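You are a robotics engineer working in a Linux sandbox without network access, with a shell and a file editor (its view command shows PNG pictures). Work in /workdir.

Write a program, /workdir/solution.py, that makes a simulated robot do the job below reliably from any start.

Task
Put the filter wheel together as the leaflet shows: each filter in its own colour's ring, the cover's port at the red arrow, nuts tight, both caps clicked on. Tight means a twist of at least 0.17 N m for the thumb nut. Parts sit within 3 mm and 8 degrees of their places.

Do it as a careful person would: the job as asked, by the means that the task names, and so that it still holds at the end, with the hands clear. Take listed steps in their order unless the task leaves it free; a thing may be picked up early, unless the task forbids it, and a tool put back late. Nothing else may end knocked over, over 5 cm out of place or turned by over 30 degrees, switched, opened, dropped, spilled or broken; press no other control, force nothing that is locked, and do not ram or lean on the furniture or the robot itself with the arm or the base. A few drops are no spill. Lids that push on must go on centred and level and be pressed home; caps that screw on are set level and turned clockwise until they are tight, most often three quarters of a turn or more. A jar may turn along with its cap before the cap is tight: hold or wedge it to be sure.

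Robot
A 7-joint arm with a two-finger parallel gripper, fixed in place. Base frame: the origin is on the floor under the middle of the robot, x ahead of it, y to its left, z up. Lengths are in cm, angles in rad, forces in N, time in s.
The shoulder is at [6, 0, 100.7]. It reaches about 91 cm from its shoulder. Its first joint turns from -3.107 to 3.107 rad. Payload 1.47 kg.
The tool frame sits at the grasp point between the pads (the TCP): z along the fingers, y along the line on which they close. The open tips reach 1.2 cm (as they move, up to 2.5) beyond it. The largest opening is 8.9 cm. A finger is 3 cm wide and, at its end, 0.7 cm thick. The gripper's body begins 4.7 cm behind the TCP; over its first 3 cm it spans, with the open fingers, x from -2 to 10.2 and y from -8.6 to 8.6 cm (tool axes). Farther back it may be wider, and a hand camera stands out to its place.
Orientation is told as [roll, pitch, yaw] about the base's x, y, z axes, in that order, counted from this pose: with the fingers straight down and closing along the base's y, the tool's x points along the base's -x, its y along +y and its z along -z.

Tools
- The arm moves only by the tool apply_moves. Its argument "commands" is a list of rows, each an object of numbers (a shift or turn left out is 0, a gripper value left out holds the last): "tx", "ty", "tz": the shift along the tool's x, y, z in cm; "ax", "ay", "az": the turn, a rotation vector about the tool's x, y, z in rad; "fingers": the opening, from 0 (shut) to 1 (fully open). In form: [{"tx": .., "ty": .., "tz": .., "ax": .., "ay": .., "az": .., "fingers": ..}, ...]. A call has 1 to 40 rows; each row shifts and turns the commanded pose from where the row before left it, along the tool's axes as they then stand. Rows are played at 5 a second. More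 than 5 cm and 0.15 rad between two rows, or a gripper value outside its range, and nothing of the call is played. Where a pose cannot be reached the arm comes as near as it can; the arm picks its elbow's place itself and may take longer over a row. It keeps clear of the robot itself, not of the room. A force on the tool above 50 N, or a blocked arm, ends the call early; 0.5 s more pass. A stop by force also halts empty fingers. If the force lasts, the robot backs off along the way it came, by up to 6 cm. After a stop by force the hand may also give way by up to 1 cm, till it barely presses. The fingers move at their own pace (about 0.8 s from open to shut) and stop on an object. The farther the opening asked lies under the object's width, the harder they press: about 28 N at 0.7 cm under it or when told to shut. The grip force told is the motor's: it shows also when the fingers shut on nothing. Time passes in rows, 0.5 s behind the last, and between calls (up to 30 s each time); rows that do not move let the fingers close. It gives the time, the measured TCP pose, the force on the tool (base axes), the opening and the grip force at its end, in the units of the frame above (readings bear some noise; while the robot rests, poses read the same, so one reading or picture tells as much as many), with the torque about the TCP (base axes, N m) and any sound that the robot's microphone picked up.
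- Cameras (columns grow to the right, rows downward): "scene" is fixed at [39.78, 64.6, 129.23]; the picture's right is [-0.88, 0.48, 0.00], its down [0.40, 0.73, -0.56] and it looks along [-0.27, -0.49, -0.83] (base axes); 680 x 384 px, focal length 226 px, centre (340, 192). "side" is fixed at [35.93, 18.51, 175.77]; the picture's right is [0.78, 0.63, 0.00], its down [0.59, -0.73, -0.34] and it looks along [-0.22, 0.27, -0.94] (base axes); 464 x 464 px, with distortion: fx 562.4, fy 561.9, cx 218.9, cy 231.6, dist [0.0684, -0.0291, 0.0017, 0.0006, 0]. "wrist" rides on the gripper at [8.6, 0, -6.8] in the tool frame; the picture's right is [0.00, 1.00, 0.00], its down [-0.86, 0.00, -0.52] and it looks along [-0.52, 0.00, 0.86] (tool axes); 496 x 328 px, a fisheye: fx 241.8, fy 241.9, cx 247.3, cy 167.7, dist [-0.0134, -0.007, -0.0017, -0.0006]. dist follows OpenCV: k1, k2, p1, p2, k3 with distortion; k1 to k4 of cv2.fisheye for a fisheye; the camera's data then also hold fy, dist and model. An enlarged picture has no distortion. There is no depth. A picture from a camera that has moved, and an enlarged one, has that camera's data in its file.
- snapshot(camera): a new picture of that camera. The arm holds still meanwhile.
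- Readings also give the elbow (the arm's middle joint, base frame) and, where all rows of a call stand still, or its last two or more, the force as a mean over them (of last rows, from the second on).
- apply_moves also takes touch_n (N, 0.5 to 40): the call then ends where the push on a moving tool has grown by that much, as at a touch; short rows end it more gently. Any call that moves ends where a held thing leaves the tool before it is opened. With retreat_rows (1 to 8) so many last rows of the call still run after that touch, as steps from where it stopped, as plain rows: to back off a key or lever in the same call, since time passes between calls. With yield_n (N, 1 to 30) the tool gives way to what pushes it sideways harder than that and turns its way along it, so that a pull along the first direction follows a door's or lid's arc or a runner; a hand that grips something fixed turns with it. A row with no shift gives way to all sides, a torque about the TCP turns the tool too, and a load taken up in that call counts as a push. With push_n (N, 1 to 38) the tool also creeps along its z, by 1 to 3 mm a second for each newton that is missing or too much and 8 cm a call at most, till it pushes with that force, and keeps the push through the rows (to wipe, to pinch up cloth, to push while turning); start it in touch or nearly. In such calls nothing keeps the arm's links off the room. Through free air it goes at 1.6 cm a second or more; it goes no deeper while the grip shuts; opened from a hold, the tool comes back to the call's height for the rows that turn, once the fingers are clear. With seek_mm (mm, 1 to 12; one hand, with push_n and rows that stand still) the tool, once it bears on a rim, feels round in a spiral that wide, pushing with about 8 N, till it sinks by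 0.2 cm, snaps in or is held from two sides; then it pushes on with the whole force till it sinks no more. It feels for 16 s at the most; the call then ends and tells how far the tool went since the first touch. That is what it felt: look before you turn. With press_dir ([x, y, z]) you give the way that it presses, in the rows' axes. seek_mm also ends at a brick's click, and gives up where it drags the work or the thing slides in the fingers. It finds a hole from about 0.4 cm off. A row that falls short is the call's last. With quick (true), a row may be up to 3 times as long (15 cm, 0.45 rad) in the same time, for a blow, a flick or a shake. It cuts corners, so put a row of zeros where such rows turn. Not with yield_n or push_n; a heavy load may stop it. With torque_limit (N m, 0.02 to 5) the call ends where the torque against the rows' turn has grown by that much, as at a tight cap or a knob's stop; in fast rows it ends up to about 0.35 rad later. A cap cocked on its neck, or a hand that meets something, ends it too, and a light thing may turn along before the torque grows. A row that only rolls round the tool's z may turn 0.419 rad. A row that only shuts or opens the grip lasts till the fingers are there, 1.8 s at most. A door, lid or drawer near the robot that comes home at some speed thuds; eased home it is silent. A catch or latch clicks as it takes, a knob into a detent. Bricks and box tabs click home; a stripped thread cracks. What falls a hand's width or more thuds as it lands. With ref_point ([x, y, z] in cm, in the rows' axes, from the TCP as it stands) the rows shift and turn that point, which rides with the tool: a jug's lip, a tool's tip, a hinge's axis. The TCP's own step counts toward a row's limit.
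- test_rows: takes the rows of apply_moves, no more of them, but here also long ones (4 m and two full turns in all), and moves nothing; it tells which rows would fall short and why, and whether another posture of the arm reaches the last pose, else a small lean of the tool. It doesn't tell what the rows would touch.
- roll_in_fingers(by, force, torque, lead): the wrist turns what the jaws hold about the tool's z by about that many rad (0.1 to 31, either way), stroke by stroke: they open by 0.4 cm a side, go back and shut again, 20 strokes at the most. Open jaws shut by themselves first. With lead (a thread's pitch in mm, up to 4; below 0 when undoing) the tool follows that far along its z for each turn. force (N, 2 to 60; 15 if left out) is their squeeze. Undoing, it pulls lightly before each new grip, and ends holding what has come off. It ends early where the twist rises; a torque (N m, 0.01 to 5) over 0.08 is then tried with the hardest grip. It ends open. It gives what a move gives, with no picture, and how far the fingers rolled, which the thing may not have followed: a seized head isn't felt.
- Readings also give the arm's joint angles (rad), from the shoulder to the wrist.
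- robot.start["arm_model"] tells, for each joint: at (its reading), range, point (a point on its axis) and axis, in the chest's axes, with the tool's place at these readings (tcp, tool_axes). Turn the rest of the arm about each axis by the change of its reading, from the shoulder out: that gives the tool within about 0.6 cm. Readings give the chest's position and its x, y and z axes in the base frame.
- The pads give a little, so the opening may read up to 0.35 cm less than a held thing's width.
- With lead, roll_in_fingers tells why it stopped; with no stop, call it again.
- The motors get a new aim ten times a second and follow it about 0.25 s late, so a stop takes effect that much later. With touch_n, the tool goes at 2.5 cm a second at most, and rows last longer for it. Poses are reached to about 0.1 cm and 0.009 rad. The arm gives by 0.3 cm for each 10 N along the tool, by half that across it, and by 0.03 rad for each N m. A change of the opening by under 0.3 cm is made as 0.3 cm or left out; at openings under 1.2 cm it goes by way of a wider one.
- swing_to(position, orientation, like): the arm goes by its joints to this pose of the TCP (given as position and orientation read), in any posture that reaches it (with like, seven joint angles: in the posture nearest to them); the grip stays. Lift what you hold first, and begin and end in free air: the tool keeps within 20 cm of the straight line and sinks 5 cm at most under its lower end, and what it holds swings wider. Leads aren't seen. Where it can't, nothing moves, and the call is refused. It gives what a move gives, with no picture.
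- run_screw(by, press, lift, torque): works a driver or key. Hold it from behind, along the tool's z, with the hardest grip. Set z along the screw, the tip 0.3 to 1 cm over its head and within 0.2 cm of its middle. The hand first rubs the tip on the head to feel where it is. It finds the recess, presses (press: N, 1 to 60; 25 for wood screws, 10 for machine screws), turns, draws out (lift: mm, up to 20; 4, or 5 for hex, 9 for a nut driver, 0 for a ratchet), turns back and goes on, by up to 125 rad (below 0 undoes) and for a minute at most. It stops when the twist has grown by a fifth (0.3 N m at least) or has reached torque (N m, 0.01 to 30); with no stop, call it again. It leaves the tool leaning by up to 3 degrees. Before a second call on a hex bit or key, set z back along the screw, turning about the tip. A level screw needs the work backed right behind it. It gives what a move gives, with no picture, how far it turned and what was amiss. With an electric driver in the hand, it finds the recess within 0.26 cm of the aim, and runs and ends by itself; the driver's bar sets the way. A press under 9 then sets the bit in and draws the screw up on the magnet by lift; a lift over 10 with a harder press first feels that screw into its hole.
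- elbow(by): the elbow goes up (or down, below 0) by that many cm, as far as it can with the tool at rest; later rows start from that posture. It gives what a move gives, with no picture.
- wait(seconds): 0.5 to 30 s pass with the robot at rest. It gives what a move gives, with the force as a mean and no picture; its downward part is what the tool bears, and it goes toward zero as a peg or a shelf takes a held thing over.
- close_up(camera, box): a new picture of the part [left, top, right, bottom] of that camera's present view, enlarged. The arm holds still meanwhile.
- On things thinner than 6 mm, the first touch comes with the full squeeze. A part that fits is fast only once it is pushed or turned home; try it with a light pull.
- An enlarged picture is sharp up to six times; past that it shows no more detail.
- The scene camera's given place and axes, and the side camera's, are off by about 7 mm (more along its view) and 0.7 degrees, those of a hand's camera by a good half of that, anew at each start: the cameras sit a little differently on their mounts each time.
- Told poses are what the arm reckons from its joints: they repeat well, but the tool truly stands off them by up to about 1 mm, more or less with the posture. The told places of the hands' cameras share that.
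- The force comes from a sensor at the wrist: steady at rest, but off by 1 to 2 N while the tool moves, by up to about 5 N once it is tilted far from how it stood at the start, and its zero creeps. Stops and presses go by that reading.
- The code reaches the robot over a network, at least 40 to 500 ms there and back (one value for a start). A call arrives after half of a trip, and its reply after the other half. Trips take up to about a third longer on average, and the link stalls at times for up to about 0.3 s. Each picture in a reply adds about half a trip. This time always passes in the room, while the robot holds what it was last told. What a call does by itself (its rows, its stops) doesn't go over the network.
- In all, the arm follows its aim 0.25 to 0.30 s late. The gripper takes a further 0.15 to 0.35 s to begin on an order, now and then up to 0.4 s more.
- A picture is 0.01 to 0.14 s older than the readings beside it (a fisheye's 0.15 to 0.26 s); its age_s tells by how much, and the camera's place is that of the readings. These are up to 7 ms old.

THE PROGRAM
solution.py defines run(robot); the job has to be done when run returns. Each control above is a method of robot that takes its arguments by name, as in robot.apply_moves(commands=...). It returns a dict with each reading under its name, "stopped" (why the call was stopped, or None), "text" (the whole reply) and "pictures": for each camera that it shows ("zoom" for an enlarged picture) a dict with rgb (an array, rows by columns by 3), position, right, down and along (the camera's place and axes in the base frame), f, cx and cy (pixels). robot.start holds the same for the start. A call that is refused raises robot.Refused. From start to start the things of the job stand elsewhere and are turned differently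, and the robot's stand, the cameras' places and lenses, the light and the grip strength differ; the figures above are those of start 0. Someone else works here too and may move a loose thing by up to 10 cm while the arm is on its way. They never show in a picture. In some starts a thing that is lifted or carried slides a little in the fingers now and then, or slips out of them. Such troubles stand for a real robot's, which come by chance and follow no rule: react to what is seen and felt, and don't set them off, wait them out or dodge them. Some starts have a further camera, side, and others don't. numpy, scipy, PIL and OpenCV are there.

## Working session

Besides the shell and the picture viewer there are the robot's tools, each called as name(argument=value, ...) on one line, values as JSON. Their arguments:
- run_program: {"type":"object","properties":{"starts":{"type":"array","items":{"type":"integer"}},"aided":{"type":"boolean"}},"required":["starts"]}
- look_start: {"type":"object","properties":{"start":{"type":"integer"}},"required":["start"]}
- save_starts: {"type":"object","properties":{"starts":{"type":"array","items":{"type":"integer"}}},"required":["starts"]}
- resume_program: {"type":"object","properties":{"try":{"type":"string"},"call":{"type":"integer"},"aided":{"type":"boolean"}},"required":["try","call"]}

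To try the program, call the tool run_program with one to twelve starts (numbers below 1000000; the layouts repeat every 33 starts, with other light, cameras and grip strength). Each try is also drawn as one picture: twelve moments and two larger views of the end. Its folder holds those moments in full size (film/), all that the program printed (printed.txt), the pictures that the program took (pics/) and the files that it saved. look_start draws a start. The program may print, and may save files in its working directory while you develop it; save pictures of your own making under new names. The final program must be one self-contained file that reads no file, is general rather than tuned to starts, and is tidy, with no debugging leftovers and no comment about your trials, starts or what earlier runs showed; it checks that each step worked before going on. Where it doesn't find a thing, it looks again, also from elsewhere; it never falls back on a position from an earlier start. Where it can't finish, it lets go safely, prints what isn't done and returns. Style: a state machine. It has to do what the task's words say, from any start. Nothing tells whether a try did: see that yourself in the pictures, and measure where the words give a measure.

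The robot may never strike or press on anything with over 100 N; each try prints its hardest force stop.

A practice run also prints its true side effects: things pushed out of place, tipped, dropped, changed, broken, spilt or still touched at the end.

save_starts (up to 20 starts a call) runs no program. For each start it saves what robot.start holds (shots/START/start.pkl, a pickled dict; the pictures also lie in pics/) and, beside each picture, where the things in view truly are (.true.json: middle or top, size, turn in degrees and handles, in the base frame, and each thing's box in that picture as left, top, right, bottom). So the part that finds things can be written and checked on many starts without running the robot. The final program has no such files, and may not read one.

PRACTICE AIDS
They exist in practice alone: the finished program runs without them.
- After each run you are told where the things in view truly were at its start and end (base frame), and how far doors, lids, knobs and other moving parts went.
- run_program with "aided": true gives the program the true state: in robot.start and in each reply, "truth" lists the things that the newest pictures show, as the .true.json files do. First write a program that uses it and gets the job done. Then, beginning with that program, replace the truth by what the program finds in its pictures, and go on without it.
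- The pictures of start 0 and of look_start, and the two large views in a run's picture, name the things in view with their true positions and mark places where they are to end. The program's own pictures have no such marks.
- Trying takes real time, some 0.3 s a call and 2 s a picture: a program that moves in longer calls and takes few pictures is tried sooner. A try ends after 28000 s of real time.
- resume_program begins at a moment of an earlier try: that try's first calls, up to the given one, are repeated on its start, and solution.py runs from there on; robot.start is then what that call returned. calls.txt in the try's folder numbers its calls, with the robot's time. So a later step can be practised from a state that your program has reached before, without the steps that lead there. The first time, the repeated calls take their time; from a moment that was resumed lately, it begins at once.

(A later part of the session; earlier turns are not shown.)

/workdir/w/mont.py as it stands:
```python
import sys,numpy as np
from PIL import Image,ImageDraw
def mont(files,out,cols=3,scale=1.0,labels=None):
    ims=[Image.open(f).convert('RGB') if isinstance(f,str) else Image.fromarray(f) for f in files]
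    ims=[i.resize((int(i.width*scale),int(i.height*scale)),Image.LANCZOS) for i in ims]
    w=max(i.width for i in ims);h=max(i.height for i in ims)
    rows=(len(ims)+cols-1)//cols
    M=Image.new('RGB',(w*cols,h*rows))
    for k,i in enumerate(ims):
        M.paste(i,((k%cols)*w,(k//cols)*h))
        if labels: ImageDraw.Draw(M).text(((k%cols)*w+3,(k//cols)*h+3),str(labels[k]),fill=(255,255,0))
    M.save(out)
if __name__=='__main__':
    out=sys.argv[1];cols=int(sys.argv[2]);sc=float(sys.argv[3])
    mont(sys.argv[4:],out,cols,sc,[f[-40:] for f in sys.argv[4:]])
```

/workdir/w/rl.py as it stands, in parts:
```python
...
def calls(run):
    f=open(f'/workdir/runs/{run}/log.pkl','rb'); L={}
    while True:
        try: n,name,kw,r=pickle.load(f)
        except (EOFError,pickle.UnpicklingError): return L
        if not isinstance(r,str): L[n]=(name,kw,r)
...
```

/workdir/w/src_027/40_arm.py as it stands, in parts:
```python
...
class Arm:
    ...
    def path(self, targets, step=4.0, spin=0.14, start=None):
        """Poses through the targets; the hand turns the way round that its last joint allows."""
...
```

```bash
cd /workdir; sed -n 1,330p src/60_job.py
```

```text
# ----------------------------------------------------------------------- job

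class Step:
    """One part and its seat.

    `seat` is the part's final pose in the frame of `host`. The part meets it `mouth` cm higher, and goes in
    freely until it is `rest` cm short of it.
    """

    def __init__(self, name, part, host, seat, mouth, rest=0.0):
        self.name, self.part, self.host, self.seat, self.mouth, self.rest = name, part, host, seat, mouth, rest


class State(enum.Enum):
    SURVEY = enum.auto()
    READ_DISC = enum.auto()
    READ_BASE = enum.auto()
    APPROACH = enum.auto()
    GRASP = enum.auto()
    BRING_NEARER = enum.auto()
    TURN_OVER = enum.auto()
    CARRY = enum.auto()
    ALIGN = enum.auto()
    INSERT = enum.auto()
    PRESS = enum.auto()
    TAMP = enum.auto()
    START_NUT = enum.auto()
    TIGHTEN = enum.auto()
    CHECK = enum.auto()
    FINISH_STEP = enum.auto()
    RECOVER = enum.auto()
    SEARCH = enum.auto()
    RETIRE = enum.auto()
    DONE = enum.auto()


def yellowness(colours):
    return tint(colours) @ [0.5, 0.87]


class Job:
    """The state machine. Each state is the method of its name, which returns the next state or raises Trouble."""

    ATTEMPTS = 12  # setbacks in one step before giving up
    TOUCH = 5.0  # N
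    UPRIGHT_REACH = 69.5  # from the shoulder, with the fingers straight down
    MOST_LEAN = 1.26  # at which the wrist still clears the bench
    GIVE = 0.015  # cm for each N across the tool
    NUT_PITCH = 0.1
    NUT_TWISTS = (0.25, 0.215, 0.185)  # N m; the lower ones are for a grip that slips at the higher

    def __init__(self, robot):
        self.robot, self.arm, self.bench = robot, Arm(robot), Bench()
        self.camera = Camera(self.arm)
        self.scout = Scout(self.arm, self.camera, self.bench)
        self.state, self.steps, self.ring_colours = State.SURVEY, None, None
        self.take = None  # the tool's pose for the grip, in the part's frame
        self.hold = None  # the held part's pose in the tool's frame
        self.place_yaw, self.after_grasp = 0.0, State.CARRY
        self.setbacks = self.misses = 0
        self.tamped = self.base_in_doubt = False

    def run(self):
        while self.state is not State.DONE:
            try:
                self.state = getattr(self, self.state.name.lower())()
            except (Trouble, self.robot.Refused, ValueError) as trouble:
                print(f"{self.step.name if self.steps else 'looking round'}: {trouble}")
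                self.base_in_doubt |= State.ALIGN.value <= self.state.value <= State.CHECK.value
                self.state = State.DONE if self.state is State.RETIRE else self.set_back(State.RECOVER)
        left = ["all of it"] if self.steps is None else [step.name for step in self.steps]
        print("Not done: " + ", ".join(left) if left else "The filter wheel is put together.")

    def set_back(self, state):
        self.setbacks += 1
        return state if self.setbacks < self.ATTEMPTS else State.RETIRE

    @property
    def step(self):
        return self.steps[0]

    @property
    def part(self):
        return self.step.part

    @property
    def kind(self):
        return self.part.kind

    @property
    def seat(self):
        return upright(self.step.host.pose(self.step.seat.p), self.step.host.pose.yaw + self.step.seat.yaw)

    # ---- getting to know the kit

    def survey(self):
        arm = self.arm
        self.scout.take_posture()
        for yaw in (0.0, 1.0, -1.0):
            arm.go(hand_down(arm.aim.p, hand_yaw(arm.aim) + yaw), opening=4.4)
            if calibrate_on_fingers(self.camera.close(arm.tool(finger_edges(arm.opening).points)), arm.opening):
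                break
        if not self.scout.survey():
            print("Not found: " + ", ".join(kind.name for kind in KIT if self.bench.lacks(kind)))
            return State.RETIRE
        return State.READ_DISC

    def visit(self, part, height, yaws=(0.0, 1.0, -1.0)):
        """Stands over a part and confirms it there, seeking it first if it has moved."""
        for _ in range(3):
            self.scout.hover(part.pose.p, height, yaws)
            if self.scout.confirm(part):
                return
            if not self.scout.seek_near(part.pose.p):
                break
        raise Trouble(f"the {part.kind.name} is not to be found")

    def circle_disc(self):
        """Turns the hand over the disc; gives the views that show it, and its pose in each."""
        disc, views, poses = self.bench.the(DISC), [], []
        self.visit(disc, 0.0)
        middle = hand_yaw(self.arm.aim)
        starts = [disc.pose.shifted([x, y, 0]) for x, y in itertools.product((-0.7, -0.35, 0, 0.35, 0.7), repeat=2)]
        for yaw in (-1.7, 0.0, 1.7):
            self.scout.travel(hand_down(disc.pose.p, middle + yaw))
            view = self.camera.close(disc.pose(DISC.outline)).behind(self.bench.obstacles(disc))
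            result = best_fit([view], DISC.shape, starts, (1, 1, 1, 0.02, 0.02, 0.1), reaches=(0.35, 0.2, 0.1))
            if result.support > 0.6:
                views.append(view)
                poses.append(result.pose)
        if len(views) < 2:
            raise Trouble("the disc is not where it was")
        return views, poses

    def read_disc(self):
        """Views of the disc from three sides calibrate the camera and show the pin hole and the rings' colours."""
        disc, (views, poses) = self.bench.the(DISC), self.circle_disc()
        result = calibrate_on_part(views, DISC.shape, poses)
        if result.support < 0.7:
            raise Trouble("the views of the disc do not agree")
        self.bench.height = result.pose.p[2]
        disc.pose = self.turn_to_pin_hole(views, upright(result.pose.p, result.pose.yaw))
        for part in self.bench.parts:
            part.pose = part.pose.at_height(self.bench.height)
        paint = 1.73 * heading(np.linspace(0, 2 * np.pi, 40)) + DISC_TOP * UP
        self.ring_colours = [own_tint(np.concatenate([view.colours(disc.pose(paint + centre)) for view in views]))
                             for centre in RING_RADIUS * heading(RING_ANGLES)]
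        return State.READ_BASE

    @staticmethod
    def turn_to_pin_hole(views, pose):
        """Of the six poses that fit the disc's rings, the one that fits the brass ring too."""
        brass = 0.38 * heading(np.linspace(0, 2 * np.pi, 24)) + [PIN_RADIUS, 0, DISC_TOP]
        views = [view.behind([(Shape(DISC.shape.solids[1]), pose)]) for view in views]
        poses = [pose @ upright((0, 0, 0), angle) for angle in SIXTHS]
        scores = [np.mean([yellowness(view.colours(pose(brass))).sum() / 24 for view in views]) for pose in poses]
        if max(scores) < np.median(scores) + 0.1:
            raise Trouble("the disc's brass ring does not show")
        return poses[int(np.argmax(scores))]

    def read_base(self):
        """Finds the red arrow, which tells the base's front from its back, and the drive pin."""
        base = self.bench.the(BASE)
        arrows = [[(x, side * y, BASE_TOP) for x in (-0.15, 0, 0.15) for y in (7.5, 7.3, 7.1)] for side in (-1, 1)]
        pins = PIN_RADIUS * heading(SIXTHS) + (PLATE_TOP + np.linspace(0.2, 1.0, 5))[:, None, None] * UP
        arrow_scores = pin_scores = 0
        for yaw in (0.8, -0.8):
            self.visit(base, 19.0, (yaw, -yaw, 0.0))
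            view = self.camera.close(base.pose(BASE.outline))
            arrow_scores += np.array([tint(view.colours(base.pose(arrow)))[:, 0].sum() for arrow in arrows])
            view = self.camera.close(base.pose(1.5 * DUST_CAP.outline + PLATE_TOP * UP))
            pin_scores += yellowness(view.sample(view.pixels(base.pose(pins)))).mean(0)
        if pin_scores.max() < np.median(pin_scores) + 0.15 or abs(arrow_scores[0] - arrow_scores[1]) < 0.5:
            raise Trouble("the base's drive pin or red arrow does not show")
        pin = SIXTHS[pin_scores.argmax()]
        if arrow_scores[1] > arrow_scores[0]:
            base.pose, pin = base.pose @ upright((0, 0, 0), np.pi), pin + np.pi
        self.steps, self.setbacks = self.lay_down_steps(pin), 0
        return State.APPROACH

    def lay_down_steps(self, pin):
        """The steps in the leaflet's order, with the drive pin at that angle on the base."""
        bench, filters = self.bench, self.bench.all(FILTER)
        base, disc, cover = bench.the(BASE), bench.the(DISC), bench.the(COVER)
        _, order = linear_sum_assignment([[np.linalg.norm(part.colour - ring) for part in filters]
                                          for ring in self.ring_colours])
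        steps = [Step("disc onto the shaft", disc, base, upright(PLATE_TOP * UP, pin), SHAFT_TOP - PLATE_TOP),
                 Step("shaft cap", bench.the(SHAFT_CAP), disc, Pose(HUB_TOP * UP), 0.94, 0.24)]
        for number, (index, angle) in enumerate(zip(order, RING_ANGLES), 1):
            pocket = Pose(RING_RADIUS * heading(angle) + POCKET_FLOOR * UP)
            steps.append(Step(f"filter {number}", filters[index], disc, pocket, 0.52, 0.05))
        steps.append(Step("cover", cover, base, Pose(BASE_TOP * UP), 2.1))
        for number, (nut, x) in enumerate(zip(bench.all(NUT), (POST_X, -POST_X)), 1):
            steps.append(Step(f"thumb nut {number}", nut, base, Pose((x, 0, BASE_TOP + COVER_TOP)), 0.9, 0.66))
        steps.append(Step("dust cap", bench.the(DUST_CAP), cover, Pose(PORT + (PORT_TOP - 0.94) * UP), 0.94, 0.14))
        return steps

    # ---- fetching a part

    def gripping(self, pose, yaw, lean=0.0):
        """The tool's pose that grips the part standing at `pose`; a leaning hand uses its fingers' lower corner."""
        kind, axes = self.kind, hand_down(pose.p, yaw, lean).R
        if not lean:
            return Pose(pose(kind.grip) + tip_depth(kind.width) * UP, axes)
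        grip = 0.2 * UP if kind.is_round else kind.grip
        return Pose(pose(grip) + 0.5 * np.sin(lean) * UP, axes) @ Pose((1.0, 0, -tip_depth(kind.width)))

    def gripping_tipped(self, yaw, lean):
        """The grip on a tipped part, at the fingers' rear edge; it leans back only so far that the pads still hold."""
        kind, pose, tips = self.kind, self.part.pose, tip_depth(self.kind.width)
        middle, outline = pose(kind.middle), pose(kind.outline)
        grip = hand_down(middle, yaw, lean) @ Pose((1.4 - ((outline - middle) @ heading(yaw)).max(), 0, 0.6 - tips))
        grip = grip.raised(max(0, outline[:, 2].min() + 0.15 - grip(hand_outline(kind.width))[:, 2].min()))
        on_pads = np.mean(grip.inv(pose(kind.core))[:, 2] < tips - 0.3)
        return grip if on_pads > 0.4 or lean >= 0 else self.gripping_tipped(yaw, lean + 0.05)

    def awkwardness(self, grips, opening):
        """For each of the tool's poses at one place, how close it comes to other things or to the wrist's limit."""
        outline, middle = hand_outline(opening), self.arm.roll_free_yaw(grips[0].p)
        room = self.bench.clearance(np.array([grip.raised(0.6)(outline) for grip in grips]), self.part).min(1)
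        rolls = np.abs([wrap(hand_yaw(grip) - middle) for grip in grips])
        return 12 * np.maximum(0.7 - room, 0) ** 2 + np.maximum(rolls - 1.3, 0) ** 2

    def upright_grips(self):
        """Ways to take the part and to seat it, the best first: the grip, and the hand's yaw at the seat."""
        kind, pose, seat = self.kind, self.part.pose, self.seat
        turns = np.radians(np.arange(0, 360, 10))
        take_yaws, place_yaws = pose.yaw + turns, seat.yaw + turns
        grips = [self.gripping(pose, yaw) for yaw in take_yaws]
        take = self.awkwardness(grips, kind.width + 1.2)
        place = self.awkwardness([self.gripping(seat, yaw) for yaw in place_yaws], kind.width + 0.7)
        if kind is NUT:
            place = 2 * wrap(place_yaws - self.arm.roll_free_yaw(seat.p) - 2.0) ** 2  # leaves room to start the nut
        if kind is COVER:
            take = take + 12 * np.sin(turns) ** 2  # jaws that close towards its middle keep it level
        costs = take[:, None] + place + 0.05 * np.abs(wrap(take_yaws[:, None] - place_yaws))
        if not kind.is_round:
            costs = costs + 1e3 * (1 - np.eye(len(turns)))
        for _ in range(5):
            i, j = np.unravel_index(costs.argmin(), costs.shape)
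            yield grips[i], place_yaws[j]
            near_take, near_place = (np.abs(wrap(turns - turns[k])) < 0.5 for k in (i, j))
            costs = costs + 3 * near_take[:, None] + 3 * near_place

    def leaning_grips(self):
        """Ways to take a far part with the hand leaning outwards, the least lean first."""
        pose, turns = self.part.pose, np.radians(np.arange(-40, 41, 10))
        for lean in (0.2, 0.35, 0.5, 0.65, 0.8):
            grips = [self.gripping(pose, yaw, lean) for yaw in self.arm.bearing(pose.p) - np.pi + turns]
            yield grips[np.argmin(self.awkwardness(grips, self.kind.width + 1.2) + 2 * turns ** 2)], None

    def righting_grips(self):
        """Ways to take a tipped part, best with its top towards the camera: laying the hand over then raises that."""
        pose = self.part.pose
        turns = np.radians(np.arange(0, 360, 15 if pose.tilt > 2.8 else 180))
        wrong_way = (turns == np.pi) * (pose.tilt < 2.8 and self.kind is not FILTER)
        for lean in (-0.3, 0.0, 0.3, 0.6):
            grips = [self.gripping_tipped(yaw, lean) for yaw in np.arctan2(-pose.R[1, 2], -pose.R[0, 2]) + turns]
            costs = self.awkwardness(grips, self.kind.width + 1.2) + 4 * wrong_way
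            yield from ((grips[index], None) for index in np.argsort(costs)[:2] if costs[index] < 10)

    def plan(self):
        """Chooses a grip from which the arm can go on to the seat, or else stand the part up or bring it nearer."""
        arm, route, pose = self.arm, self.scout.route, self.part.pose
        grips, self.after_grasp = self.upright_grips, State.CARRY
        if self.part.tipped:
            grips, self.after_grasp = self.righting_grips, State.TURN_OVER
        elif arm.reach(pose(self.kind.grip)) > self.UPRIGHT_REACH:
            grips, self.after_grasp = self.leaning_grips, State.BRING_NEARER
        for attempt in range(2):
            for grip, self.place_yaw in grips():
                onward = [grip.shifted(1.5 * heading(arm.bearing(grip.p)))]
                if self.after_grasp is State.CARRY:
                    goal = self.gripping(self.seat, self.place_yaw)
                    onward = [*route(goal, (grip.inv @ pose)(self.kind.outline), grip), goal]
                if arm.can_reach(*route(grip), grip, *onward):
                    self.take = pose.inv @ grip
                    return grip
            if not attempt:
                self.scout.take_posture()
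        self.part.there = False
        raise Trouble("no way to reach both the part and its seat")

    def approach(self):
        if not self.part.there:
            return State.SEARCH
        self.scout.travel(self.plan(), opening=self.kind.width + 1.2)
        if not self.scout.confirm(self.part):
            raise Trouble("the part is not where it was")
        return State.GRASP

    def holding(self):
        return self.arm.reading["grasp_force"] > 5 and -0.35 < self.arm.opening - self.kind.width < 0.25

    def check_hold(self):
        if not self.holding():
            self.hold, self.part.pose = None, self.part.pose.shifted((self.arm.tool.p - self.part.pose.p) * [1, 1, 0])
            raise Trouble("the part has slipped out of the fingers")

    def grasp(self):
        """Lowers the fingers round the part, looks once more, shuts them, and lifts it a little."""
        arm, part = self.arm, self.part
        grip = part.pose @ self.take
        arm.go(grip.at_height(arm.aim.p[2]), grip.raised(0.7), touch_n=self.TOUCH, step=0.5)
        if not self.scout.confirm(part, near=True):
            raise Trouble("the part is not where it was")
        grip = part.pose @ self.take
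        arm.move(grip.at_height(arm.aim.p[2]), grip, touch_n=self.TOUCH, step=0.2, still=3)
        if arm.tool.p[2] > grip.p[2] + 0.3:
            raise Trouble("the fingers met something on the way down")
        arm.set_fingers(self.kind.width - 1.0)
        if not self.holding():
            raise Trouble("the fingers did not close on the part")
        self.hold = arm.tool.inv @ part.pose
        self.hold.p[1] -= self.hold(self.kind.grip)[1]
        part.there, self.misses, self.tamped = False, 0, False
        if not self.lift(1.0) and np.linalg.norm(self.seat.inv(part.pose.p)[:2]) < 0.4:
            return self.leave_on_seat()
        return self.after_grasp

    def lift(self, by):
        """Lifts the held part gently; False if something holds it down."""
        lifted = self.arm.move(self.arm.aim.raised(by), touch_n=self.TOUCH + 2, step=0.25)
        self.check_hold()
        return lifted

    def leave_on_seat(self):
        """Lets go of a part that is fast on its seat already."""
        self.let_go(self.seat.raised(self.lift_of_part()))
        return State.TIGHTEN if self.kind is NUT else State.TAMP if self.kind.is_round else State.CHECK
```

```bash
cd /workdir; sed -n 331,640p src/60_job.py
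```

```text
    def let_go(self, pose):
        self.arm.set_fingers(self.kind.width + 0.7)
        self.bench.move(self.part, pose)
        self.hold = None

    def free_spots(self, lean):
        """The tool's poses that set the held part on the bench, the nearest free ones within easy reach first."""
        arm, bench, grip = self.arm, self.bench, self.hold(self.kind.grip)
        outline = np.r_[hand_outline(self.kind.width + 1.2), self.hold(self.kind.outline)]
        wrist_hangs_low = lean is None and self.after_grasp is State.BRING_NEARER
        bulk = np.r_[outline, Box((-13, -5, -30), (0, 5, -19)).outline()] if wrist_hangs_low else outline
        here, goals, costs = arm.aim(grip), [], []
        for place in np.concatenate([np.linspace(here, spot, 9)[1:] for spot in bench.spots] + [[here]]):
            sideways = [hand_down(place, arm.bearing(place) + side, lean or 0.0) for side in (-np.pi / 2, np.pi / 2)]
            for hand in [Pose(place, arm.aim.R)] if lean is None else sideways:
                goal = hand @ Pose(-grip)
                goals.append(goal.raised(bench.height - goal(outline)[:, 2].min()))
                cramped = max(0, 2.0 - bench.clearance(goals[-1](bulk)).min())
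                far = max(0, arm.reach(place) - self.UPRIGHT_REACH + (3 if lean is None else 11))
                effort = np.linalg.norm((place - here)[:2]) + 2 * np.linalg.norm(hand.R - arm.aim.R)
                costs.append(effort + 30 * (cramped + far))
        return [goals[index] for index in np.argsort(costs)]

    def set_down(self, route, lean=None):
        """Sets the held part on a free spot, with the hand as it is or laid over to one side by `lean`."""
        arm, load = self.arm, self.hold(self.kind.outline)
        for goal in self.free_spots(lean)[:60:4]:
            way = route(goal, load)
            if arm.can_reach(*way, goal):
                break
        else:
            raise Trouble("no free spot can be reached")
        arrived = arm.move(*way, step=2.0)
        self.check_hold()
        if not arrived:
            raise Trouble("the way to a free spot was cut short")
        arm.move(goal.at_height(arm.aim.p[2]), goal.raised(-1.2), touch_n=self.TOUCH - 1, step=0.3)
        self.check_hold()
        pose, stands = goal @ self.hold, not self.part.tipped
        self.let_go(upright(pose.p, pose.yaw).at_height(self.bench.height))
        self.part.there = stands

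    def bring_nearer(self):
        self.set_down(self.scout.low_route)
        return self.set_back(State.APPROACH)

    def turn_over(self):
        """Sets a tipped part down turned towards upright, by a quarter turn at the most."""
        lean = np.arctan2(self.hold.R[0, 2], -self.hold.R[2, 2])
        self.set_down(self.scout.low_route, lean if -0.6 < lean < self.MOST_LEAN else self.MOST_LEAN)
        return self.set_back(State.RECOVER)

    def carry(self):
        route = self.scout.low_route(self.seating(self.step.mouth + 2.5), self.hold(self.kind.outline))
        arrived = self.arm.move(*route, step=2.1, still=3)
        self.check_hold()
        if not arrived:
            raise Trouble("the way to the seat was cut short")
        self.arm.mind_elbow()
        return State.ALIGN

    # ---- seating it

    def seating(self, lift):
        """The tool's pose that holds the part upright, `lift` cm above its seat."""
        seat = self.seat
        if self.kind.is_round:
            seat = upright(seat.p, (hand_down(seat.p, self.place_yaw) @ self.hold).yaw)
        return seat.raised(lift) @ self.hold.inv

    def lift_of_part(self):
        """How far the held part is above its final place."""
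        return self.seat.inv((self.arm.tool @ self.hold).p)[2]

    def measure_hold(self, view):
        """Finds how the part sits in the fingers, where it may have slid or turned."""
        kind, tool, free = self.kind, view.tool, not self.kind.is_round
        slack = (0.03, 0.02, 0.08, 0.004, 0.004, 0.01 * free)
        result = fit([view], kind.shape, tool @ self.hold, slack, (0.12, 0.08, 0.05), frame=tool.R)
        if result.support < 0.85:
            middle = Pose(self.hold(kind.grip))
            slides = itertools.product(0.3 * np.arange(-2, 3), 0.3 * np.arange(-2, 4), (-0.1, 0, 0.1) if free else (0,))
            starts = [tool @ middle @ Pose((x, 0, z), turn(yaw * UP)) @ middle.inv @ self.hold for x, z, yaw in slides]
            slack = (0.3, 0.03 + 0.4 * free, 0.3, 0.004 + 0.02 * free, 0.05, 0.05 * free)
            slid = best_fit([view], kind.shape, starts, slack, reaches=(0.25, 0.15, 0.08, 0.05), frame=tool.R)
            result = slid if slid.support > result.support + 0.08 else result
        if result.support < 0.55:
            raise Trouble("it cannot be seen how the part sits in the fingers")
        self.hold = tool.inv @ result.pose

    def measure_seat(self, view):
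        """Corrects the place of the assembly by what shows of it round the seat."""
        view = view.behind([(self.kind.shape, view.tool @ self.hold)])
        mark = {NUT: self.bench.the(COVER), COVER: self.bench.the(DISC)}.get(self.kind, self.step.host)
        slack = (0.2, 0.2, 0.06, 0, 0, 0.03 if mark.kind is DISC else 0.002)
        result = self.scout.fit_part(view, mark, [mark.pose], slack, reaches=(0.25, 0.15, 0.08, 0.05))
        if result.count <= 30:
            return
        if result.support < 0.45:
            raise Trouble("the seat is not where it was")
        off = result.pose.p - mark.pose.p
        if self.kind is NUT:  # the cover has play on the studs, so only a larger miss tells of them
            off = unit(off) * max(0, np.linalg.norm(off) - 0.25)
        self.bench.shift_assembly(off)
        mark.pose = Pose(mark.pose.p, result.pose.R)

    def align(self):
        """Looks at the part and its seat together, and again from nearer, bringing the one straight above the other."""
        for lift, within in ((self.step.mouth + 1.2, 0.16), (self.step.mouth + 0.3, 0.05)):
            around = self.seat(self.kind.outline * [1.2, 1.2, 0] + 1.5 * unit(self.kind.outline * [1, 1, 0]))
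            view = self.camera.close(np.r_[(self.arm.tool @ self.hold)(self.kind.outline), around])
            self.measure_hold(view)
            self.measure_seat(view)
            goal = self.seating(lift)
            above = goal.at_height(max(goal.p[2], self.arm.aim.p[2]))
            try:
                self.arm.go(above, goal, within=within, touch_n=self.TOUCH, step=0.5)
            finally:
                self.check_hold()
        return State.INSERT

    def insert(self):
        arm, step, rest = self.arm, self.step, self.step.rest
        if self.kind is FILTER:
            rest = max(rest, step.mouth - (self.hold.p[2] - tip_depth(arm.opening)))  # the fingertips meet the disc
            if rest > step.mouth - 0.15:
                raise Trouble("the filter sits too high in the fingers")
        deep_enough = rest + min(0.22 if self.kind.is_round else 0.4, 0.6 * (step.mouth - rest))
        for push in (self.TOUCH + 3 * (not self.kind.is_round), self.TOUCH + 3):  # a chamfer may brake it once
            arm.move(self.seating(rest - 0.35), touch_n=push, step=0.15)
            if self.kind is NUT or not self.holding() or self.lift_of_part() <= deep_enough:
                break
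        if self.misses and self.holding() and (self.kind is NUT or self.lift_of_part() > deep_enough):
            arm.note(self.robot.apply_moves(commands=[{"tz": 0.0}] * 5, push_n=8, seek_mm=3))
        self.check_hold()
        if self.kind is NUT and self.lift_of_part() < step.mouth + 0.3:
            return State.START_NUT
        if self.lift_of_part() > deep_enough + 0.05 * self.misses:
            return self.try_again("the part does not go in")
        if self.kind in (SHAFT_CAP, DUST_CAP):
            return State.PRESS
        self.let_go(self.seat)
        return State.CHECK

    def try_again(self, reason):
        self.misses += 1
        if not self.lift(max(0.3, self.step.mouth + 2.5 - self.lift_of_part())):
            return self.leave_on_seat()
        self.arm.go(self.arm.aim)
        if self.misses > 2:
            raise Trouble(reason)
        return State.ALIGN

    def press(self):
        """Pushes a cap home while holding it, and listens for its click."""
        self.arm.move(self.arm.aim.raised(-1.0), touch_n=15, step=0.12)
        clicked = any(sound in str(self.arm.reading.get("heard")) for sound in ("snap", "click"))
        self.let_go(self.seat)
        return State.CHECK if clicked else State.TAMP

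    def tamp(self):
        """Presses a part home from above, with the shut fingertips."""
        arm = self.arm
        top = hand_down(self.seat.p + (self.kind.height + tip_depth(0.0)) * UP, self.place_yaw)
        above = max(arm.aim.p[2], top.p[2] + 2.0)
        arm.go(arm.aim.at_height(above), top.at_height(above), top.raised(2.0), step=1.0)
        arm.set_fingers(0.0)
        arm.move(top.raised(-1.3), touch_n=8 if self.kind is FILTER else 28, step=0.15)
        arm.go(top.raised(1.0), step=1.0)
        arm.set_fingers(self.kind.width + 0.7)
        self.tamped = True
        return State.CHECK

    def start_nut(self):
        """Turns the nut onto its stud without letting go, and makes sure by a light pull that it has caught."""
        arm, ease = self.arm, -0.06 * UP
        for _ in range(3):
            start = arm.aim.shifted(ease)
            axis = Pose((start @ self.hold).p)
            arm.move(*(axis @ upright(-angle / (2 * np.pi) * self.NUT_PITCH * UP, -angle) @ axis.inv @ start
                       for angle in np.arange(0, 1.41, 0.139)), still=3)
            ease = arm.force * [1, 1, 0] * self.GIVE
        arm.move(arm.aim.shifted(ease))
        if arm.move(arm.aim.raised(1.0), touch_n=4 + float(np.clip(arm.force[2], 0, 4)), step=0.08):
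            return self.try_again("the nut does not catch its thread")
        self.check_hold()
        self.step.seat.p[:2] = self.step.host.pose.inv((arm.tool @ self.hold).p)[:2]  # the nut shows where the stud is
        return self.leave_on_seat()

    def tighten(self):
        """Rolls the nut down until the twist rises twice running."""
        arm, twists, stops = self.arm, list(self.NUT_TWISTS), 0
        for _ in range(10):
            back = max(0, arm.joints[6] - 1.5)  # leaves the last joint room to turn on
            arm.go(hand_down(arm.aim.p, hand_yaw(arm.aim) + back))
            arm.mind_elbow()
            pose = self.find_on_seat(0.02)
            lift = self.seat.inv(pose.p)[2]
            if stops == 2:
                if lift > 0.3:
                    raise Trouble("the nut jams on its way down")
                return State.FINISH_STEP
            grip = self.gripping(upright(pose.p), hand_yaw(arm.aim))
            arm.go(grip.at_height(max(grip.p[2], arm.aim.p[2])), grip, within=0.07, step=1.0)
            by = np.clip(2 * np.pi * lift / self.NUT_PITCH + 5, 7, 31)
            arm.note(self.robot.roll_in_fingers(by=float(by), force=15, torque=twists[0], lead=10 * self.NUT_PITCH))
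            stops = stops + 1 if "twist" in str(arm.reading["stopped"]) else 0
            if not stops and lift < 0.14 and len(twists) > 1:
                twists.pop(0)
        raise Trouble("the nut does not get tight")

    def find_on_seat(self, lean):
        """Looks for the part on or above its seat, if need be from other sides too, and gives its pose."""
        seat, kind, mouth = self.seat, self.kind, self.step.mouth
        for look in range(3):
            if look:
                self.scout.hover(seat.p, 0.0, (0.8 * (-1) ** look, 0.0))
            view = self.camera.close(np.r_[seat(kind.outline), seat.raised(mouth)(kind.outline)])
            for spread, play, enough in (((0.0,), 0.06, 0.8), ((-0.25, 0.0, 0.25), 0.15, 0.6)):
                shifts = itertools.product(spread, spread, np.arange(0, mouth + 0.1, 0.25))
                starts = [seat.shifted(shift) for shift in shifts]
                slack = (play, play, 0.3, lean, lean, 0 if kind.is_round else 0.05)
                result = self.scout.fit_part(view, self.part, starts, slack, reaches=(0.2, 0.12, 0.08, 0.05))
                if result.support > enough:
                    self.bench.move(self.part, result.pose)
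                    return result.pose
        self.part.pose, self.part.there = seat, False
        raise Trouble("the part is not on its seat")

    def check(self):
        """Lifts the hand off the part and sees whether that sits in its place."""
        self.arm.go(self.arm.aim.at_height(self.gripping(self.seat, 0.0).p[2] + 3.0), step=1.0)
        off = self.seat.inv @ self.find_on_seat(0.04)
        may_tamp = self.kind.is_round and not self.tamped
        if may_tamp and (off.p[2] > 0.18 or off.tilt > 0.06):
            return State.TAMP
        turned = not self.kind.is_round and abs(off.yaw) > 0.08
        if np.linalg.norm(off.p[:2]) > 0.25 or off.p[2] > 0.3 or off.tilt > 0.1 or turned:
            raise Trouble("the part does not sit right")
        return State.FINISH_STEP

    def finish_step(self):
        self.part.pose = upright(self.part.pose.p, self.part.pose.yaw).at_height(self.seat.p[2])
        self.part.mounted, self.setbacks = True, 0
        self.steps.pop(0)
        return State.APPROACH if self.steps else State.RETIRE

    # ---- troubles and the end

    def clear_hand(self):
        """Puts back what the hand holds, and lifts it above all the parts."""
        if self.hold is not None and self.holding():
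            if self.lift(1.5):
                self.set_down(self.scout.route)
            else:
                self.let_go(self.arm.tool @ self.hold)
        self.hold = None
        if self.steps and (self.arm.opening < self.kind.width or self.arm.reading["grasp_force"] > 5):
            self.arm.set_fingers(min(max(self.arm.opening, self.kind.width) + 1.0, Arm.FULL_OPENING))
        self.arm.mind_elbow()
        if self.bench.height is not None:
            self.arm.go(self.arm.aim.at_height(max(self.arm.aim.p[2], self.scout.cruise_height())), step=2.0)

    def recover(self):
        self.clear_hand()
        if self.steps is None:
            return State.SURVEY
        if self.base_in_doubt:
            base = self.bench.the(BASE)
            self.scout.hover(base.pose.p, 19.0, (0.0, 1.0, -1.0))
            if not self.scout.confirm(base):
                self.scout.seek_near(base.pose.p)
            base.there, self.base_in_doubt = True, False  # if it is not made out, something lies on it
        return State.APPROACH

    def search(self):
        part = self.part
        if not self.scout.seek_near(part.pose.p) and not part.there:
            raise Trouble("the part is not to be found")
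        if part.kind is DISC:
            try:
                part.pose = self.turn_to_pin_hole(self.circle_disc()[0], part.pose)
            except Trouble:
                part.there = False
                raise
        return State.APPROACH

    def retire(self):
        """Leaves the hand empty and well above the bench."""
        arm = self.arm
        try:
            self.clear_hand()
        except Trouble:
            if self.hold is not None:
                arm.move(arm.aim.at_height(self.bench.height), touch_n=self.TOUCH, step=0.3)
                self.let_go(arm.tool @ self.hold)
            self.clear_hand()
        arm.go(arm.drawn_in.raised(6.0))
        return State.DONE


def run(robot):
    Job(robot).run()
```

```bash
cd /workdir; ls runs/027_start178 runs/027_start178/film; ls runs/027_start178/pics | wc -l; cat runs/027_start178/printed.txt; cat w/tail.py; cat w/dev.sh; cat w/rl.py
```

```text
runs/027_start178:
calls.txt
film
film.png
pics
printed.txt
solution.py

runs/027_start178/film:
00_0s.png
01_53s.png
02_153s.png
03_309s.png
04_499s.png
05_789s.png
06_1329s.png
07_1647s.png
08_2035s.png
09_2523s.png
10_3447s.png
11_3886s.png
724
shaft cap: no way to reach both the part and its seat
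shaft cap: the fingers did not close on the part
shaft cap: the part is not where it was
filter 5: the part has slipped out of the fingers
dust cap: the part has slipped out of the fingers
dust cap: the way to a free spot was cut short
dust cap: the part is not to be found
dust cap: the part is not where it was
dust cap: the part is not where it was
dust cap: the part has slipped out of the fingers
dust cap: the arm cannot get over that place
Not done: dust cap


# ======================= DEV HARNESS (not part of the final program) =======================
import pickle, time, os, sys, traceback
np.set_printoptions(precision=2, suppress=True, linewidth=200)
_STD=('time_s','position','orientation','wrist_force','torque','grip_width','grasp_force','joint angles','elbow','chest position','chest axes','mean force','stops so far')
_CONST={n:globals()[n] for n in ('BASE','DISC','COVER','FILTER','SHAFT_CAP','NUT','DUST_CAP','LEAFLET')}
_TR=[None]
def say(*a):
    if _TR[0]: print(*a,file=_TR[0],flush=True)
def _strip(r):
    if isinstance(r,dict) and r.get('pictures'):
        r=dict(r); r['pictures']={k:{**{a:b for a,b in p.items() if a!='rgb'},'shape':p['rgb'].shape} for k,p in r['pictures'].items()}
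    return r
class Logged:
    def __init__(s,robot,n=0):
        s._r=robot; s.start=robot.start; s.Refused=robot.Refused; s.n=n; s.f=open('log.pkl','wb'); s.truth=None
        pickle.dump((n,'start',{},_strip(robot.start)),s.f); s.real=0
    def __getattr__(s,name):
        def call(**kw):
            t=time.time()
            try: r=getattr(s._r,name)(**kw)
            except s.Refused as e:
                say(f'  #{s.n} {name} REFUSED {e}'); pickle.dump((s.n,name,kw,str(e)),s.f); raise
            s.n+=1; pickle.dump((s.n,name,kw,_strip(r)),s.f); s.f.flush(); s.real+=time.time()-t
            if r.get('truth'): s.truth=r['truth']
            o={k:v for k,v in kw.items() if k not in('commands','like','camera')}
            if 'position' in r and name not in('snapshot','close_up'):
                ex=[l[:110] for l in r['text'].split('\n') if l.split(':')[0] not in _STD and not l.startswith('joints allow')]
                say(f"  #{s.n} {name}[{len(kw.get('commands',[]))}] {o if name!='swing_to' and o else ''} t={r['time_s']} p={r['position']} o={r['orientation']} F={r.get('mean force',r['wrist_force'])} w={r['grip_width']}/{r['grasp_force']} j={np.array(r['joint angles'])} {ex or ''} ({time.time()-t:.0f}s)")
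            else: say(f"  #{s.n} {name} {o} {r['text'][:160] if name=='test_rows' and 'would fall short' in r else ''} ({time.time()-t:.0f}s)")
            return r
        return call
class _P(pickle.Pickler):
    def persistent_id(s,o):
        if isinstance(o,Logged): return 'robot'
        if isinstance(o,np.ndarray) and o.dtype==np.uint8 and o.ndim==3: return ('img',o.shape)
        for n,c in _CONST.items():
            if o is c: return n
    def reducer_override(s,o):
        if isinstance(o,type) and globals().get(o.__name__) is o: return (eval,(f"__import__('builtins')._DEV['{o.__name__}']",))
        return NotImplemented
def _load(path,robot):
    import builtins; builtins._DEV=globals()
    class U(pickle.Unpickler):
        def persistent_load(s,n): return robot if n=='robot' else np.zeros(n[1],np.uint8) if isinstance(n,tuple) else _CONST[n]
    return U(open(path,'rb')).load()
def _name(shape):
    return next((n for n,c in _CONST.items() if getattr(c,'shape',c) is shape),'shape')
_depth=[0]; _R=[None]
def draw(v,items,im=None):
    im=v.lens['rgb'].copy() if im is None else im
    for shape,pose in items:
        P=pose(shape.edges(pose.inv(v.camera.p))[:,0])
        if len(P):
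            P=P[v.sees(P)]
            for u in v.pixels(P): cv2.circle(im,(int(u[0]*16),int(u[1]*16)),16,(255,0,255),-1,cv2.LINE_AA,4)
    return im
def _traced(f):
    def g(views,shape,*a,**k):
        _depth[0]+=1
        try: r=f(views,shape,*a,**k)
        finally: _depth[0]-=1
        if not _depth[0] and _R[0] is not None:
            who=sys._getframe(1).f_code.co_name
            if who=='fit_part': who=sys._getframe(2).f_code.co_name
            if who=='<dictcomp>': who='identify'
            if who not in('<listcomp>','<genexpr>','calibrate_on_part','fit_any_way_up') and not(who=='identify' and r.support<.62): say(f"      {who} {_name(shape)} s={r.support:.2f} n={r.count} p={r.pose.p} yaw={np.degrees(r.pose.yaw):.1f} tilt={r.pose.tilt:.3f}")
        return r
    return g
fit=_traced(fit); best_fit=_traced(best_fit)
_faw=fit_any_way_up
def fit_any_way_up(views,kind,middle):
    r=_faw(views,kind,middle); say(f'      any_way[{len(views)}] {kind.name} from {middle} s={r.support:.2f} n={r.count} mid={r.pose(kind.middle)} tilt={r.pose.tilt:.2f}'); return r
def _hook(cls,name):
    f=getattr(cls,name)
    def g(job,*a,**k):
        if sys._getframe(1).f_code.co_name=='run':
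            R=job.robot; os.makedirs('states',exist_ok=True)
            with open(f'states/{R.n:04d}_{name}.pkl','wb') as o: _P(o).dump((name,job.__dict__))
            say(f"== {name.upper()} @{R.n} [{job.steps[0].name if job.steps else ''}] real {time.time()-_T0:.0f}s (calls {R.real:.0f}s)"+(f" hold={job.hold.p} {turn_of(job.hold.R@FINGERS_DOWN)}" if getattr(job,'hold',None) is not None else ''))
            try: return f(job,*a,**k)
            except Trouble as e: say('!! TROUBLE',e); raise
        return f(job,*a,**k)
    setattr(cls,name,g)
for _s in State:
    if hasattr(Job,_s.name.lower()): _hook(Job,_s.name.lower())
_T0=time.time()
def run(robot):
    import glob
    global RESUME
    if isinstance(RESUME,list):
        def gap(c):
            f=open(f'/workdir/runs/{c[0]}/log.pkl','rb')
            while True:
                n,_,_,r=pickle.load(f)
                if n==c[1] and isinstance(r,dict): return np.linalg.norm(np.array(r['position'])-robot.start['position'])+abs(r['time_s']-robot.start['time_s'])/100
        RESUME=min(RESUME,key=gap) if robot.start['time_s']>0 else None
    _TR[0]=open('trace.txt','w'); R=_R[0]=Logged(robot,RESUME[1] if RESUME else 0)
    try:
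        if RESUME:
            name,d=_load(sorted(glob.glob(f'/workdir/runs/{RESUME[0]}/states/{RESUME[1]:04d}_{RESUME[2] if len(RESUME)>2 else ""}*'))[0],R)
            job=Job.__new__(Job); job.__dict__.update(d); job.state=State[name.upper()]
        else: job=Job(R)
        job.run()
    except Exception: say(traceback.format_exc()); raise
    finally: say(f'END real {time.time()-_T0:.0f}s calls {R.n}')
#!/bin/sh
# usage: w/dev.sh ["('018_start0',123)"]
cd /workdir; cat src/*.py > main.py; { cat main.py w/tail.py; echo "RESUME=${1:-None}"; } > solution.py; cp solution.py w/devmain.py; python3 -c "import solution"
"""load a dev run: calls, views, states"""
import sys,pickle,glob,os,json; sys.path[:0]=['/workdir','/workdir/w']
import numpy as np, cv2
exec(open('/workdir/main.py').read()); exec(open('/workdir/w/tail.py').read()); RESUME=None
from mont import mont
def calls(run):
    f=open(f'/workdir/runs/{run}/log.pkl','rb'); L={}
    while True:
        try: n,name,kw,r=pickle.load(f)
        except (EOFError,pickle.UnpicklingError): return L
        if not isinstance(r,str): L[n]=(name,kw,r)
import functools
@functools.lru_cache(None)
def picmap(run):
    ns=[n for n,(name,kw,r) in calls(run).items() if name in('snapshot','close_up')]
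    fs=sorted((f for f in glob.glob(f'/workdir/runs/{run}/pics/*_[zw]*.png') if int(os.path.basename(f).split('_')[0])>0),key=lambda f:int(os.path.basename(f).split('_')[0]))
    if len(fs)!=len(ns): print('pic count',len(fs),len(ns))
    return dict(zip(ns[::-1],fs[::-1]))
def picfile(run,n): return picmap(run)[n]
def with_rgb(run,n,r):
    if r.get('pictures'):
        r=dict(r); r['pictures']={k:dict(p) for k,p in r['pictures'].items()}
        for k,p in r['pictures'].items():
            fs=[picfile(run,n)] if n in picmap(run) else glob.glob(f'/workdir/runs/{run}/pics/000_{k}.png')
            p['rgb']=cv2.imread(fs[0])[...,::-1].copy() if fs else np.zeros(p['shape'],np.uint8)
    return r
class Replay:
    class Refused(Exception): pass
    def __init__(s,run,n):
        s.run,s.L,s.n=run,calls(run),n; s.start=with_rgb(run,0,s.L[min(s.L)][2])
    def __getattr__(s,name):
        def call(**kw):
            s.n+=1; was,_,r=s.L[s.n]
            assert was==name,(s.n,was,name)
            return with_rgb(s.run,s.n,r)
        return call
def job_at(run,n,name=''):
    """the job as it was at the last state that began at or before call n"""
    fs=[f for f in glob.glob(f'/workdir/runs/{run}/states/*_{name}*.pkl') if int(os.path.basename(f)[:4])<=n]
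    f=max(fs,key=lambda f:(int(os.path.basename(f)[:4]),os.path.getmtime(f)))
    R=Replay(run,int(os.path.basename(f)[:4])); nm,d=_load(f,R)
    job=Job.__new__(Job); job.__dict__.update(d); job.began=nm; return job
def view_at(job,n):
    R=job.robot; name,kw,r=R.L[n]; r=with_rgb(R.run,n,r)
    job.arm.reading=next(R.L[k][2] for k in range(n-1,-1,-1) if k in R.L and 'position' in R.L[k][2] and R.L[k][0] not in('snapshot','close_up','test_rows'))
    v=job.camera._view(r['pictures']['wrist' if name=='snapshot' else 'zoom']); v.truth=r.get('truth'); return v
def sheet(ims,cols=3,w=420,out='/workdir/w/a.png'):
    ims=[cv2.resize(i,(w,int(w*i.shape[0]/i.shape[1])),interpolation=cv2.INTER_AREA) for i in ims]
    rows=[]
    for k in range(0,len(ims),cols):
        r=ims[k:k+cols]; h=max(i.shape[0] for i in r)
        rows.append(np.hstack([np.pad(i,((0,h-i.shape[0]),(0,0),(0,0))) for i in r]+[np.zeros((h,w,3),np.uint8)]*(cols-len(r))))
    cv2.imwrite(out,np.vstack(rows)[...,::-1])
def pics(run,ns,**k):
    ims=[]
    for n in ns:
        im=cv2.imread(picfile(run,n))[...,::-1].copy()
        cv2.putText(im,str(n),(5,int(im.shape[1]/14)),0,im.shape[1]/450,(255,255,0),2); ims.append(im)
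    sheet(ims,**k)
```

```bash
cd /workdir; tail -150 runs/027_start178/calls.txt | cut -c1-200
```

```text
933 3283.3 s test_rows
934 3287.8 s apply_moves
935 3288.0 s close_up
936 3288.3 s test_rows
937 3292.4 s apply_moves
938 3292.6 s close_up
939 3305.7 s test_rows
940 3311.0 s apply_moves
941 3311.2 s snapshot
942 3311.8 s close_up
943 3318.4 s test_rows
944 3321.3 s apply_moves
945 3321.5 s close_up
946 3321.8 s test_rows
947 3325.9 s apply_moves
948 3326.0 s close_up
949 3338.5 s close_up
950 3344.8 s test_rows
951 3349.3 s apply_moves
952 3349.5 s close_up
953 3349.8 s test_rows
954 3353.9 s apply_moves
955 3354.1 s close_up
956 3369.3 s close_up
957 3376.1 s test_rows
958 3382.2 s apply_moves
959 3382.4 s snapshot
960 3383.1 s close_up
961 3390.7 s test_rows
962 3394.0 s apply_moves
963 3394.1 s close_up
964 3394.4 s test_rows
965 3398.5 s apply_moves
966 3398.7 s close_up
967 3415.6 s close_up
968 3424.3 s test_rows
969 3428.6 s apply_moves
970 3428.8 s close_up
971 3429.1 s test_rows
972 3433.2 s apply_moves
973 3433.3 s close_up
974 3446.9 s close_up
975 3452.4 s close_up
976 3457.5 s test_rows
977 3462.6 s apply_moves
978 3464.1 s apply_moves
979 3464.2 s snapshot
980 3464.8 s close_up
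981 3473.1 s test_rows
982 3477.2 s apply_moves
983 3478.7 s apply_moves
984 3478.8 s close_up
985 3479.1 s test_rows
986 3483.2 s apply_moves
987 3483.3 s close_up
988 3499.7 s close_up
989 3508.1 s close_up
990 3513.1 s close_up
991 3519.8 s close_up
992 3529.6 s test_rows
993 3533.7 s apply_moves
994 3533.8 s close_up
995 3534.1 s test_rows
996 3538.2 s apply_moves
997 3538.4 s close_up
998 3555.5 s close_up
999 3561.0 s test_rows
1000 3568.1 s apply_moves
1001 3569.6 s apply_moves
1002 3569.7 s snapshot
1003 3570.6 s close_up
1004 3577.4 s close_up
1005 3585.1 s close_up
1006 3592.5 s close_up
1007 3600.1 s close_up
1008 3608.2 s close_up
1009 3617.4 s test_rows
1010 3621.2 s apply_moves
1011 3621.3 s close_up
1012 3621.6 s test_rows
1013 3625.7 s apply_moves
1014 3627.2 s apply_moves
1015 3627.3 s close_up
1016 3640.7 s test_rows
1017 3646.3 s apply_moves
1018 3647.8 s apply_moves
1019 3648.0 s snapshot
1020 3648.9 s close_up
1021 3656.3 s test_rows
1022 3659.2 s apply_moves
1023 3660.7 s apply_moves
1024 3660.8 s close_up
1025 3661.1 s test_rows
1026 3665.2 s apply_moves
1027 3665.4 s close_up
1028 3681.5 s close_up
1029 3690.8 s test_rows
1030 3695.1 s apply_moves
1031 3695.2 s close_up
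1032 3695.5 s test_rows
1033 3699.6 s apply_moves
1034 3699.8 s close_up
1035 3713.9 s close_up
1036 3723.4 s test_rows
1037 3727.5 s apply_moves
1038 3727.7 s close_up
1039 3728.0 s test_rows
1040 3732.1 s apply_moves
1041 3732.2 s close_up
1042 3746.0 s test_rows
1043 3751.1 s apply_moves
1044 3752.6 s apply_moves
1045 3752.7 s snapshot
1046 3753.3 s close_up
1047 3760.2 s test_rows
1048 3764.1 s apply_moves
1049 3765.6 s apply_moves
1050 3765.7 s close_up
1051 3766.0 s test_rows
1052 3770.1 s apply_moves
1053 3770.2 s close_up
1054 3785.4 s close_up
1055 3792.8 s test_rows
1056 3796.9 s apply_moves
1057 3797.1 s close_up
1058 3797.4 s test_rows
1059 3801.5 s apply_moves
1060 3801.6 s close_up
1061 3817.2 s close_up
1062 3823.5 s close_up
1063 3830.0 s test_rows
1064 3836.7 s apply_moves
1065 3836.9 s snapshot
1066 3837.5 s close_up
1067 3844.5 s test_rows
1068 3848.2 s apply_moves
1069 3849.7 s apply_moves
1070 3849.8 s close_up
1071 3850.2 s test_rows
1072 3854.2 s apply_moves
1073 3854.4 s close_up
1074 3869.2 s close_up
1075 3877.9 s test_rows
1076 3878.1 s test_rows
1077 3881.4 s apply_moves
1078 3882.6 s swing_to
1079 3882.8 s test_rows
1080 3883.1 s test_rows
1081 3884.6 s apply_moves
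1082 3886.2 s apply_moves
```

```bash
cd /workdir; head -5 runs/027_start178/calls.txt; ls runs/027_start178/pics | tail -5; python3 - <<'E'
import glob,os
L=[l.split() for l in open('runs/027_start178/calls.txt')]
L=[l for l in L if l[0].isdigit()]
ns=[(int(l[0]),float(l[1]),l[3]) for l in L if l[3] in('snapshot','close_up')]
fs=sorted((f for f in glob.glob('runs/027_start178/pics/*_[zw]*.png') if int(os.path.basename(f).split('_')[0])>0),key=lambda f:int(os.path.basename(f).split('_')[0]))
print(len(ns),len(fs))
for a,b in list(zip(ns,fs))[130:260]:
    if a[2]=='snapshot': print(a,os.path.basename(b))
E
grep -n roll_in runs/027_start178/calls.txt
```

```text
1 4.1 s apply_moves
2 6.9 s swing_to
3 9.2 s apply_moves
4 9.3 s close_up
5 10.3 s test_rows
997_zoom.png
998_zoom.json
998_zoom.png
999_zoom.json
999_zoom.png
359 359
(507, 1459.9, 'snapshot') 560_wrist.png
(523, 1543.5, 'snapshot') 577_wrist.png
(542, 1647.5, 'snapshot') 598_wrist.png
(567, 1744.6, 'snapshot') 624_wrist.png
(592, 1827.0, 'snapshot') 650_wrist.png
(621, 1920.9, 'snapshot') 679_wrist.png
(650, 2075.8, 'snapshot') 710_wrist.png
(686, 2282.9, 'snapshot') 748_wrist.png
(729, 2448.1, 'snapshot') 792_wrist.png
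(759, 2541.6, 'snapshot') 823_wrist.png
(773, 2584.8, 'snapshot') 837_wrist.png
(789, 2639.2, 'snapshot') 853_wrist.png
(813, 2719.8, 'snapshot') 878_wrist.png
(837, 2798.7, 'snapshot') 903_wrist.png
428:428 1091.1 s roll_in_fingers
432:432 1165.2 s roll_in_fingers
438:438 1185.5 s roll_in_fingers
480:480 1329.2 s roll_in_fingers
484:484 1405.3 s roll_in_fingers
491:491 1428.6 s roll_in_fingers
```

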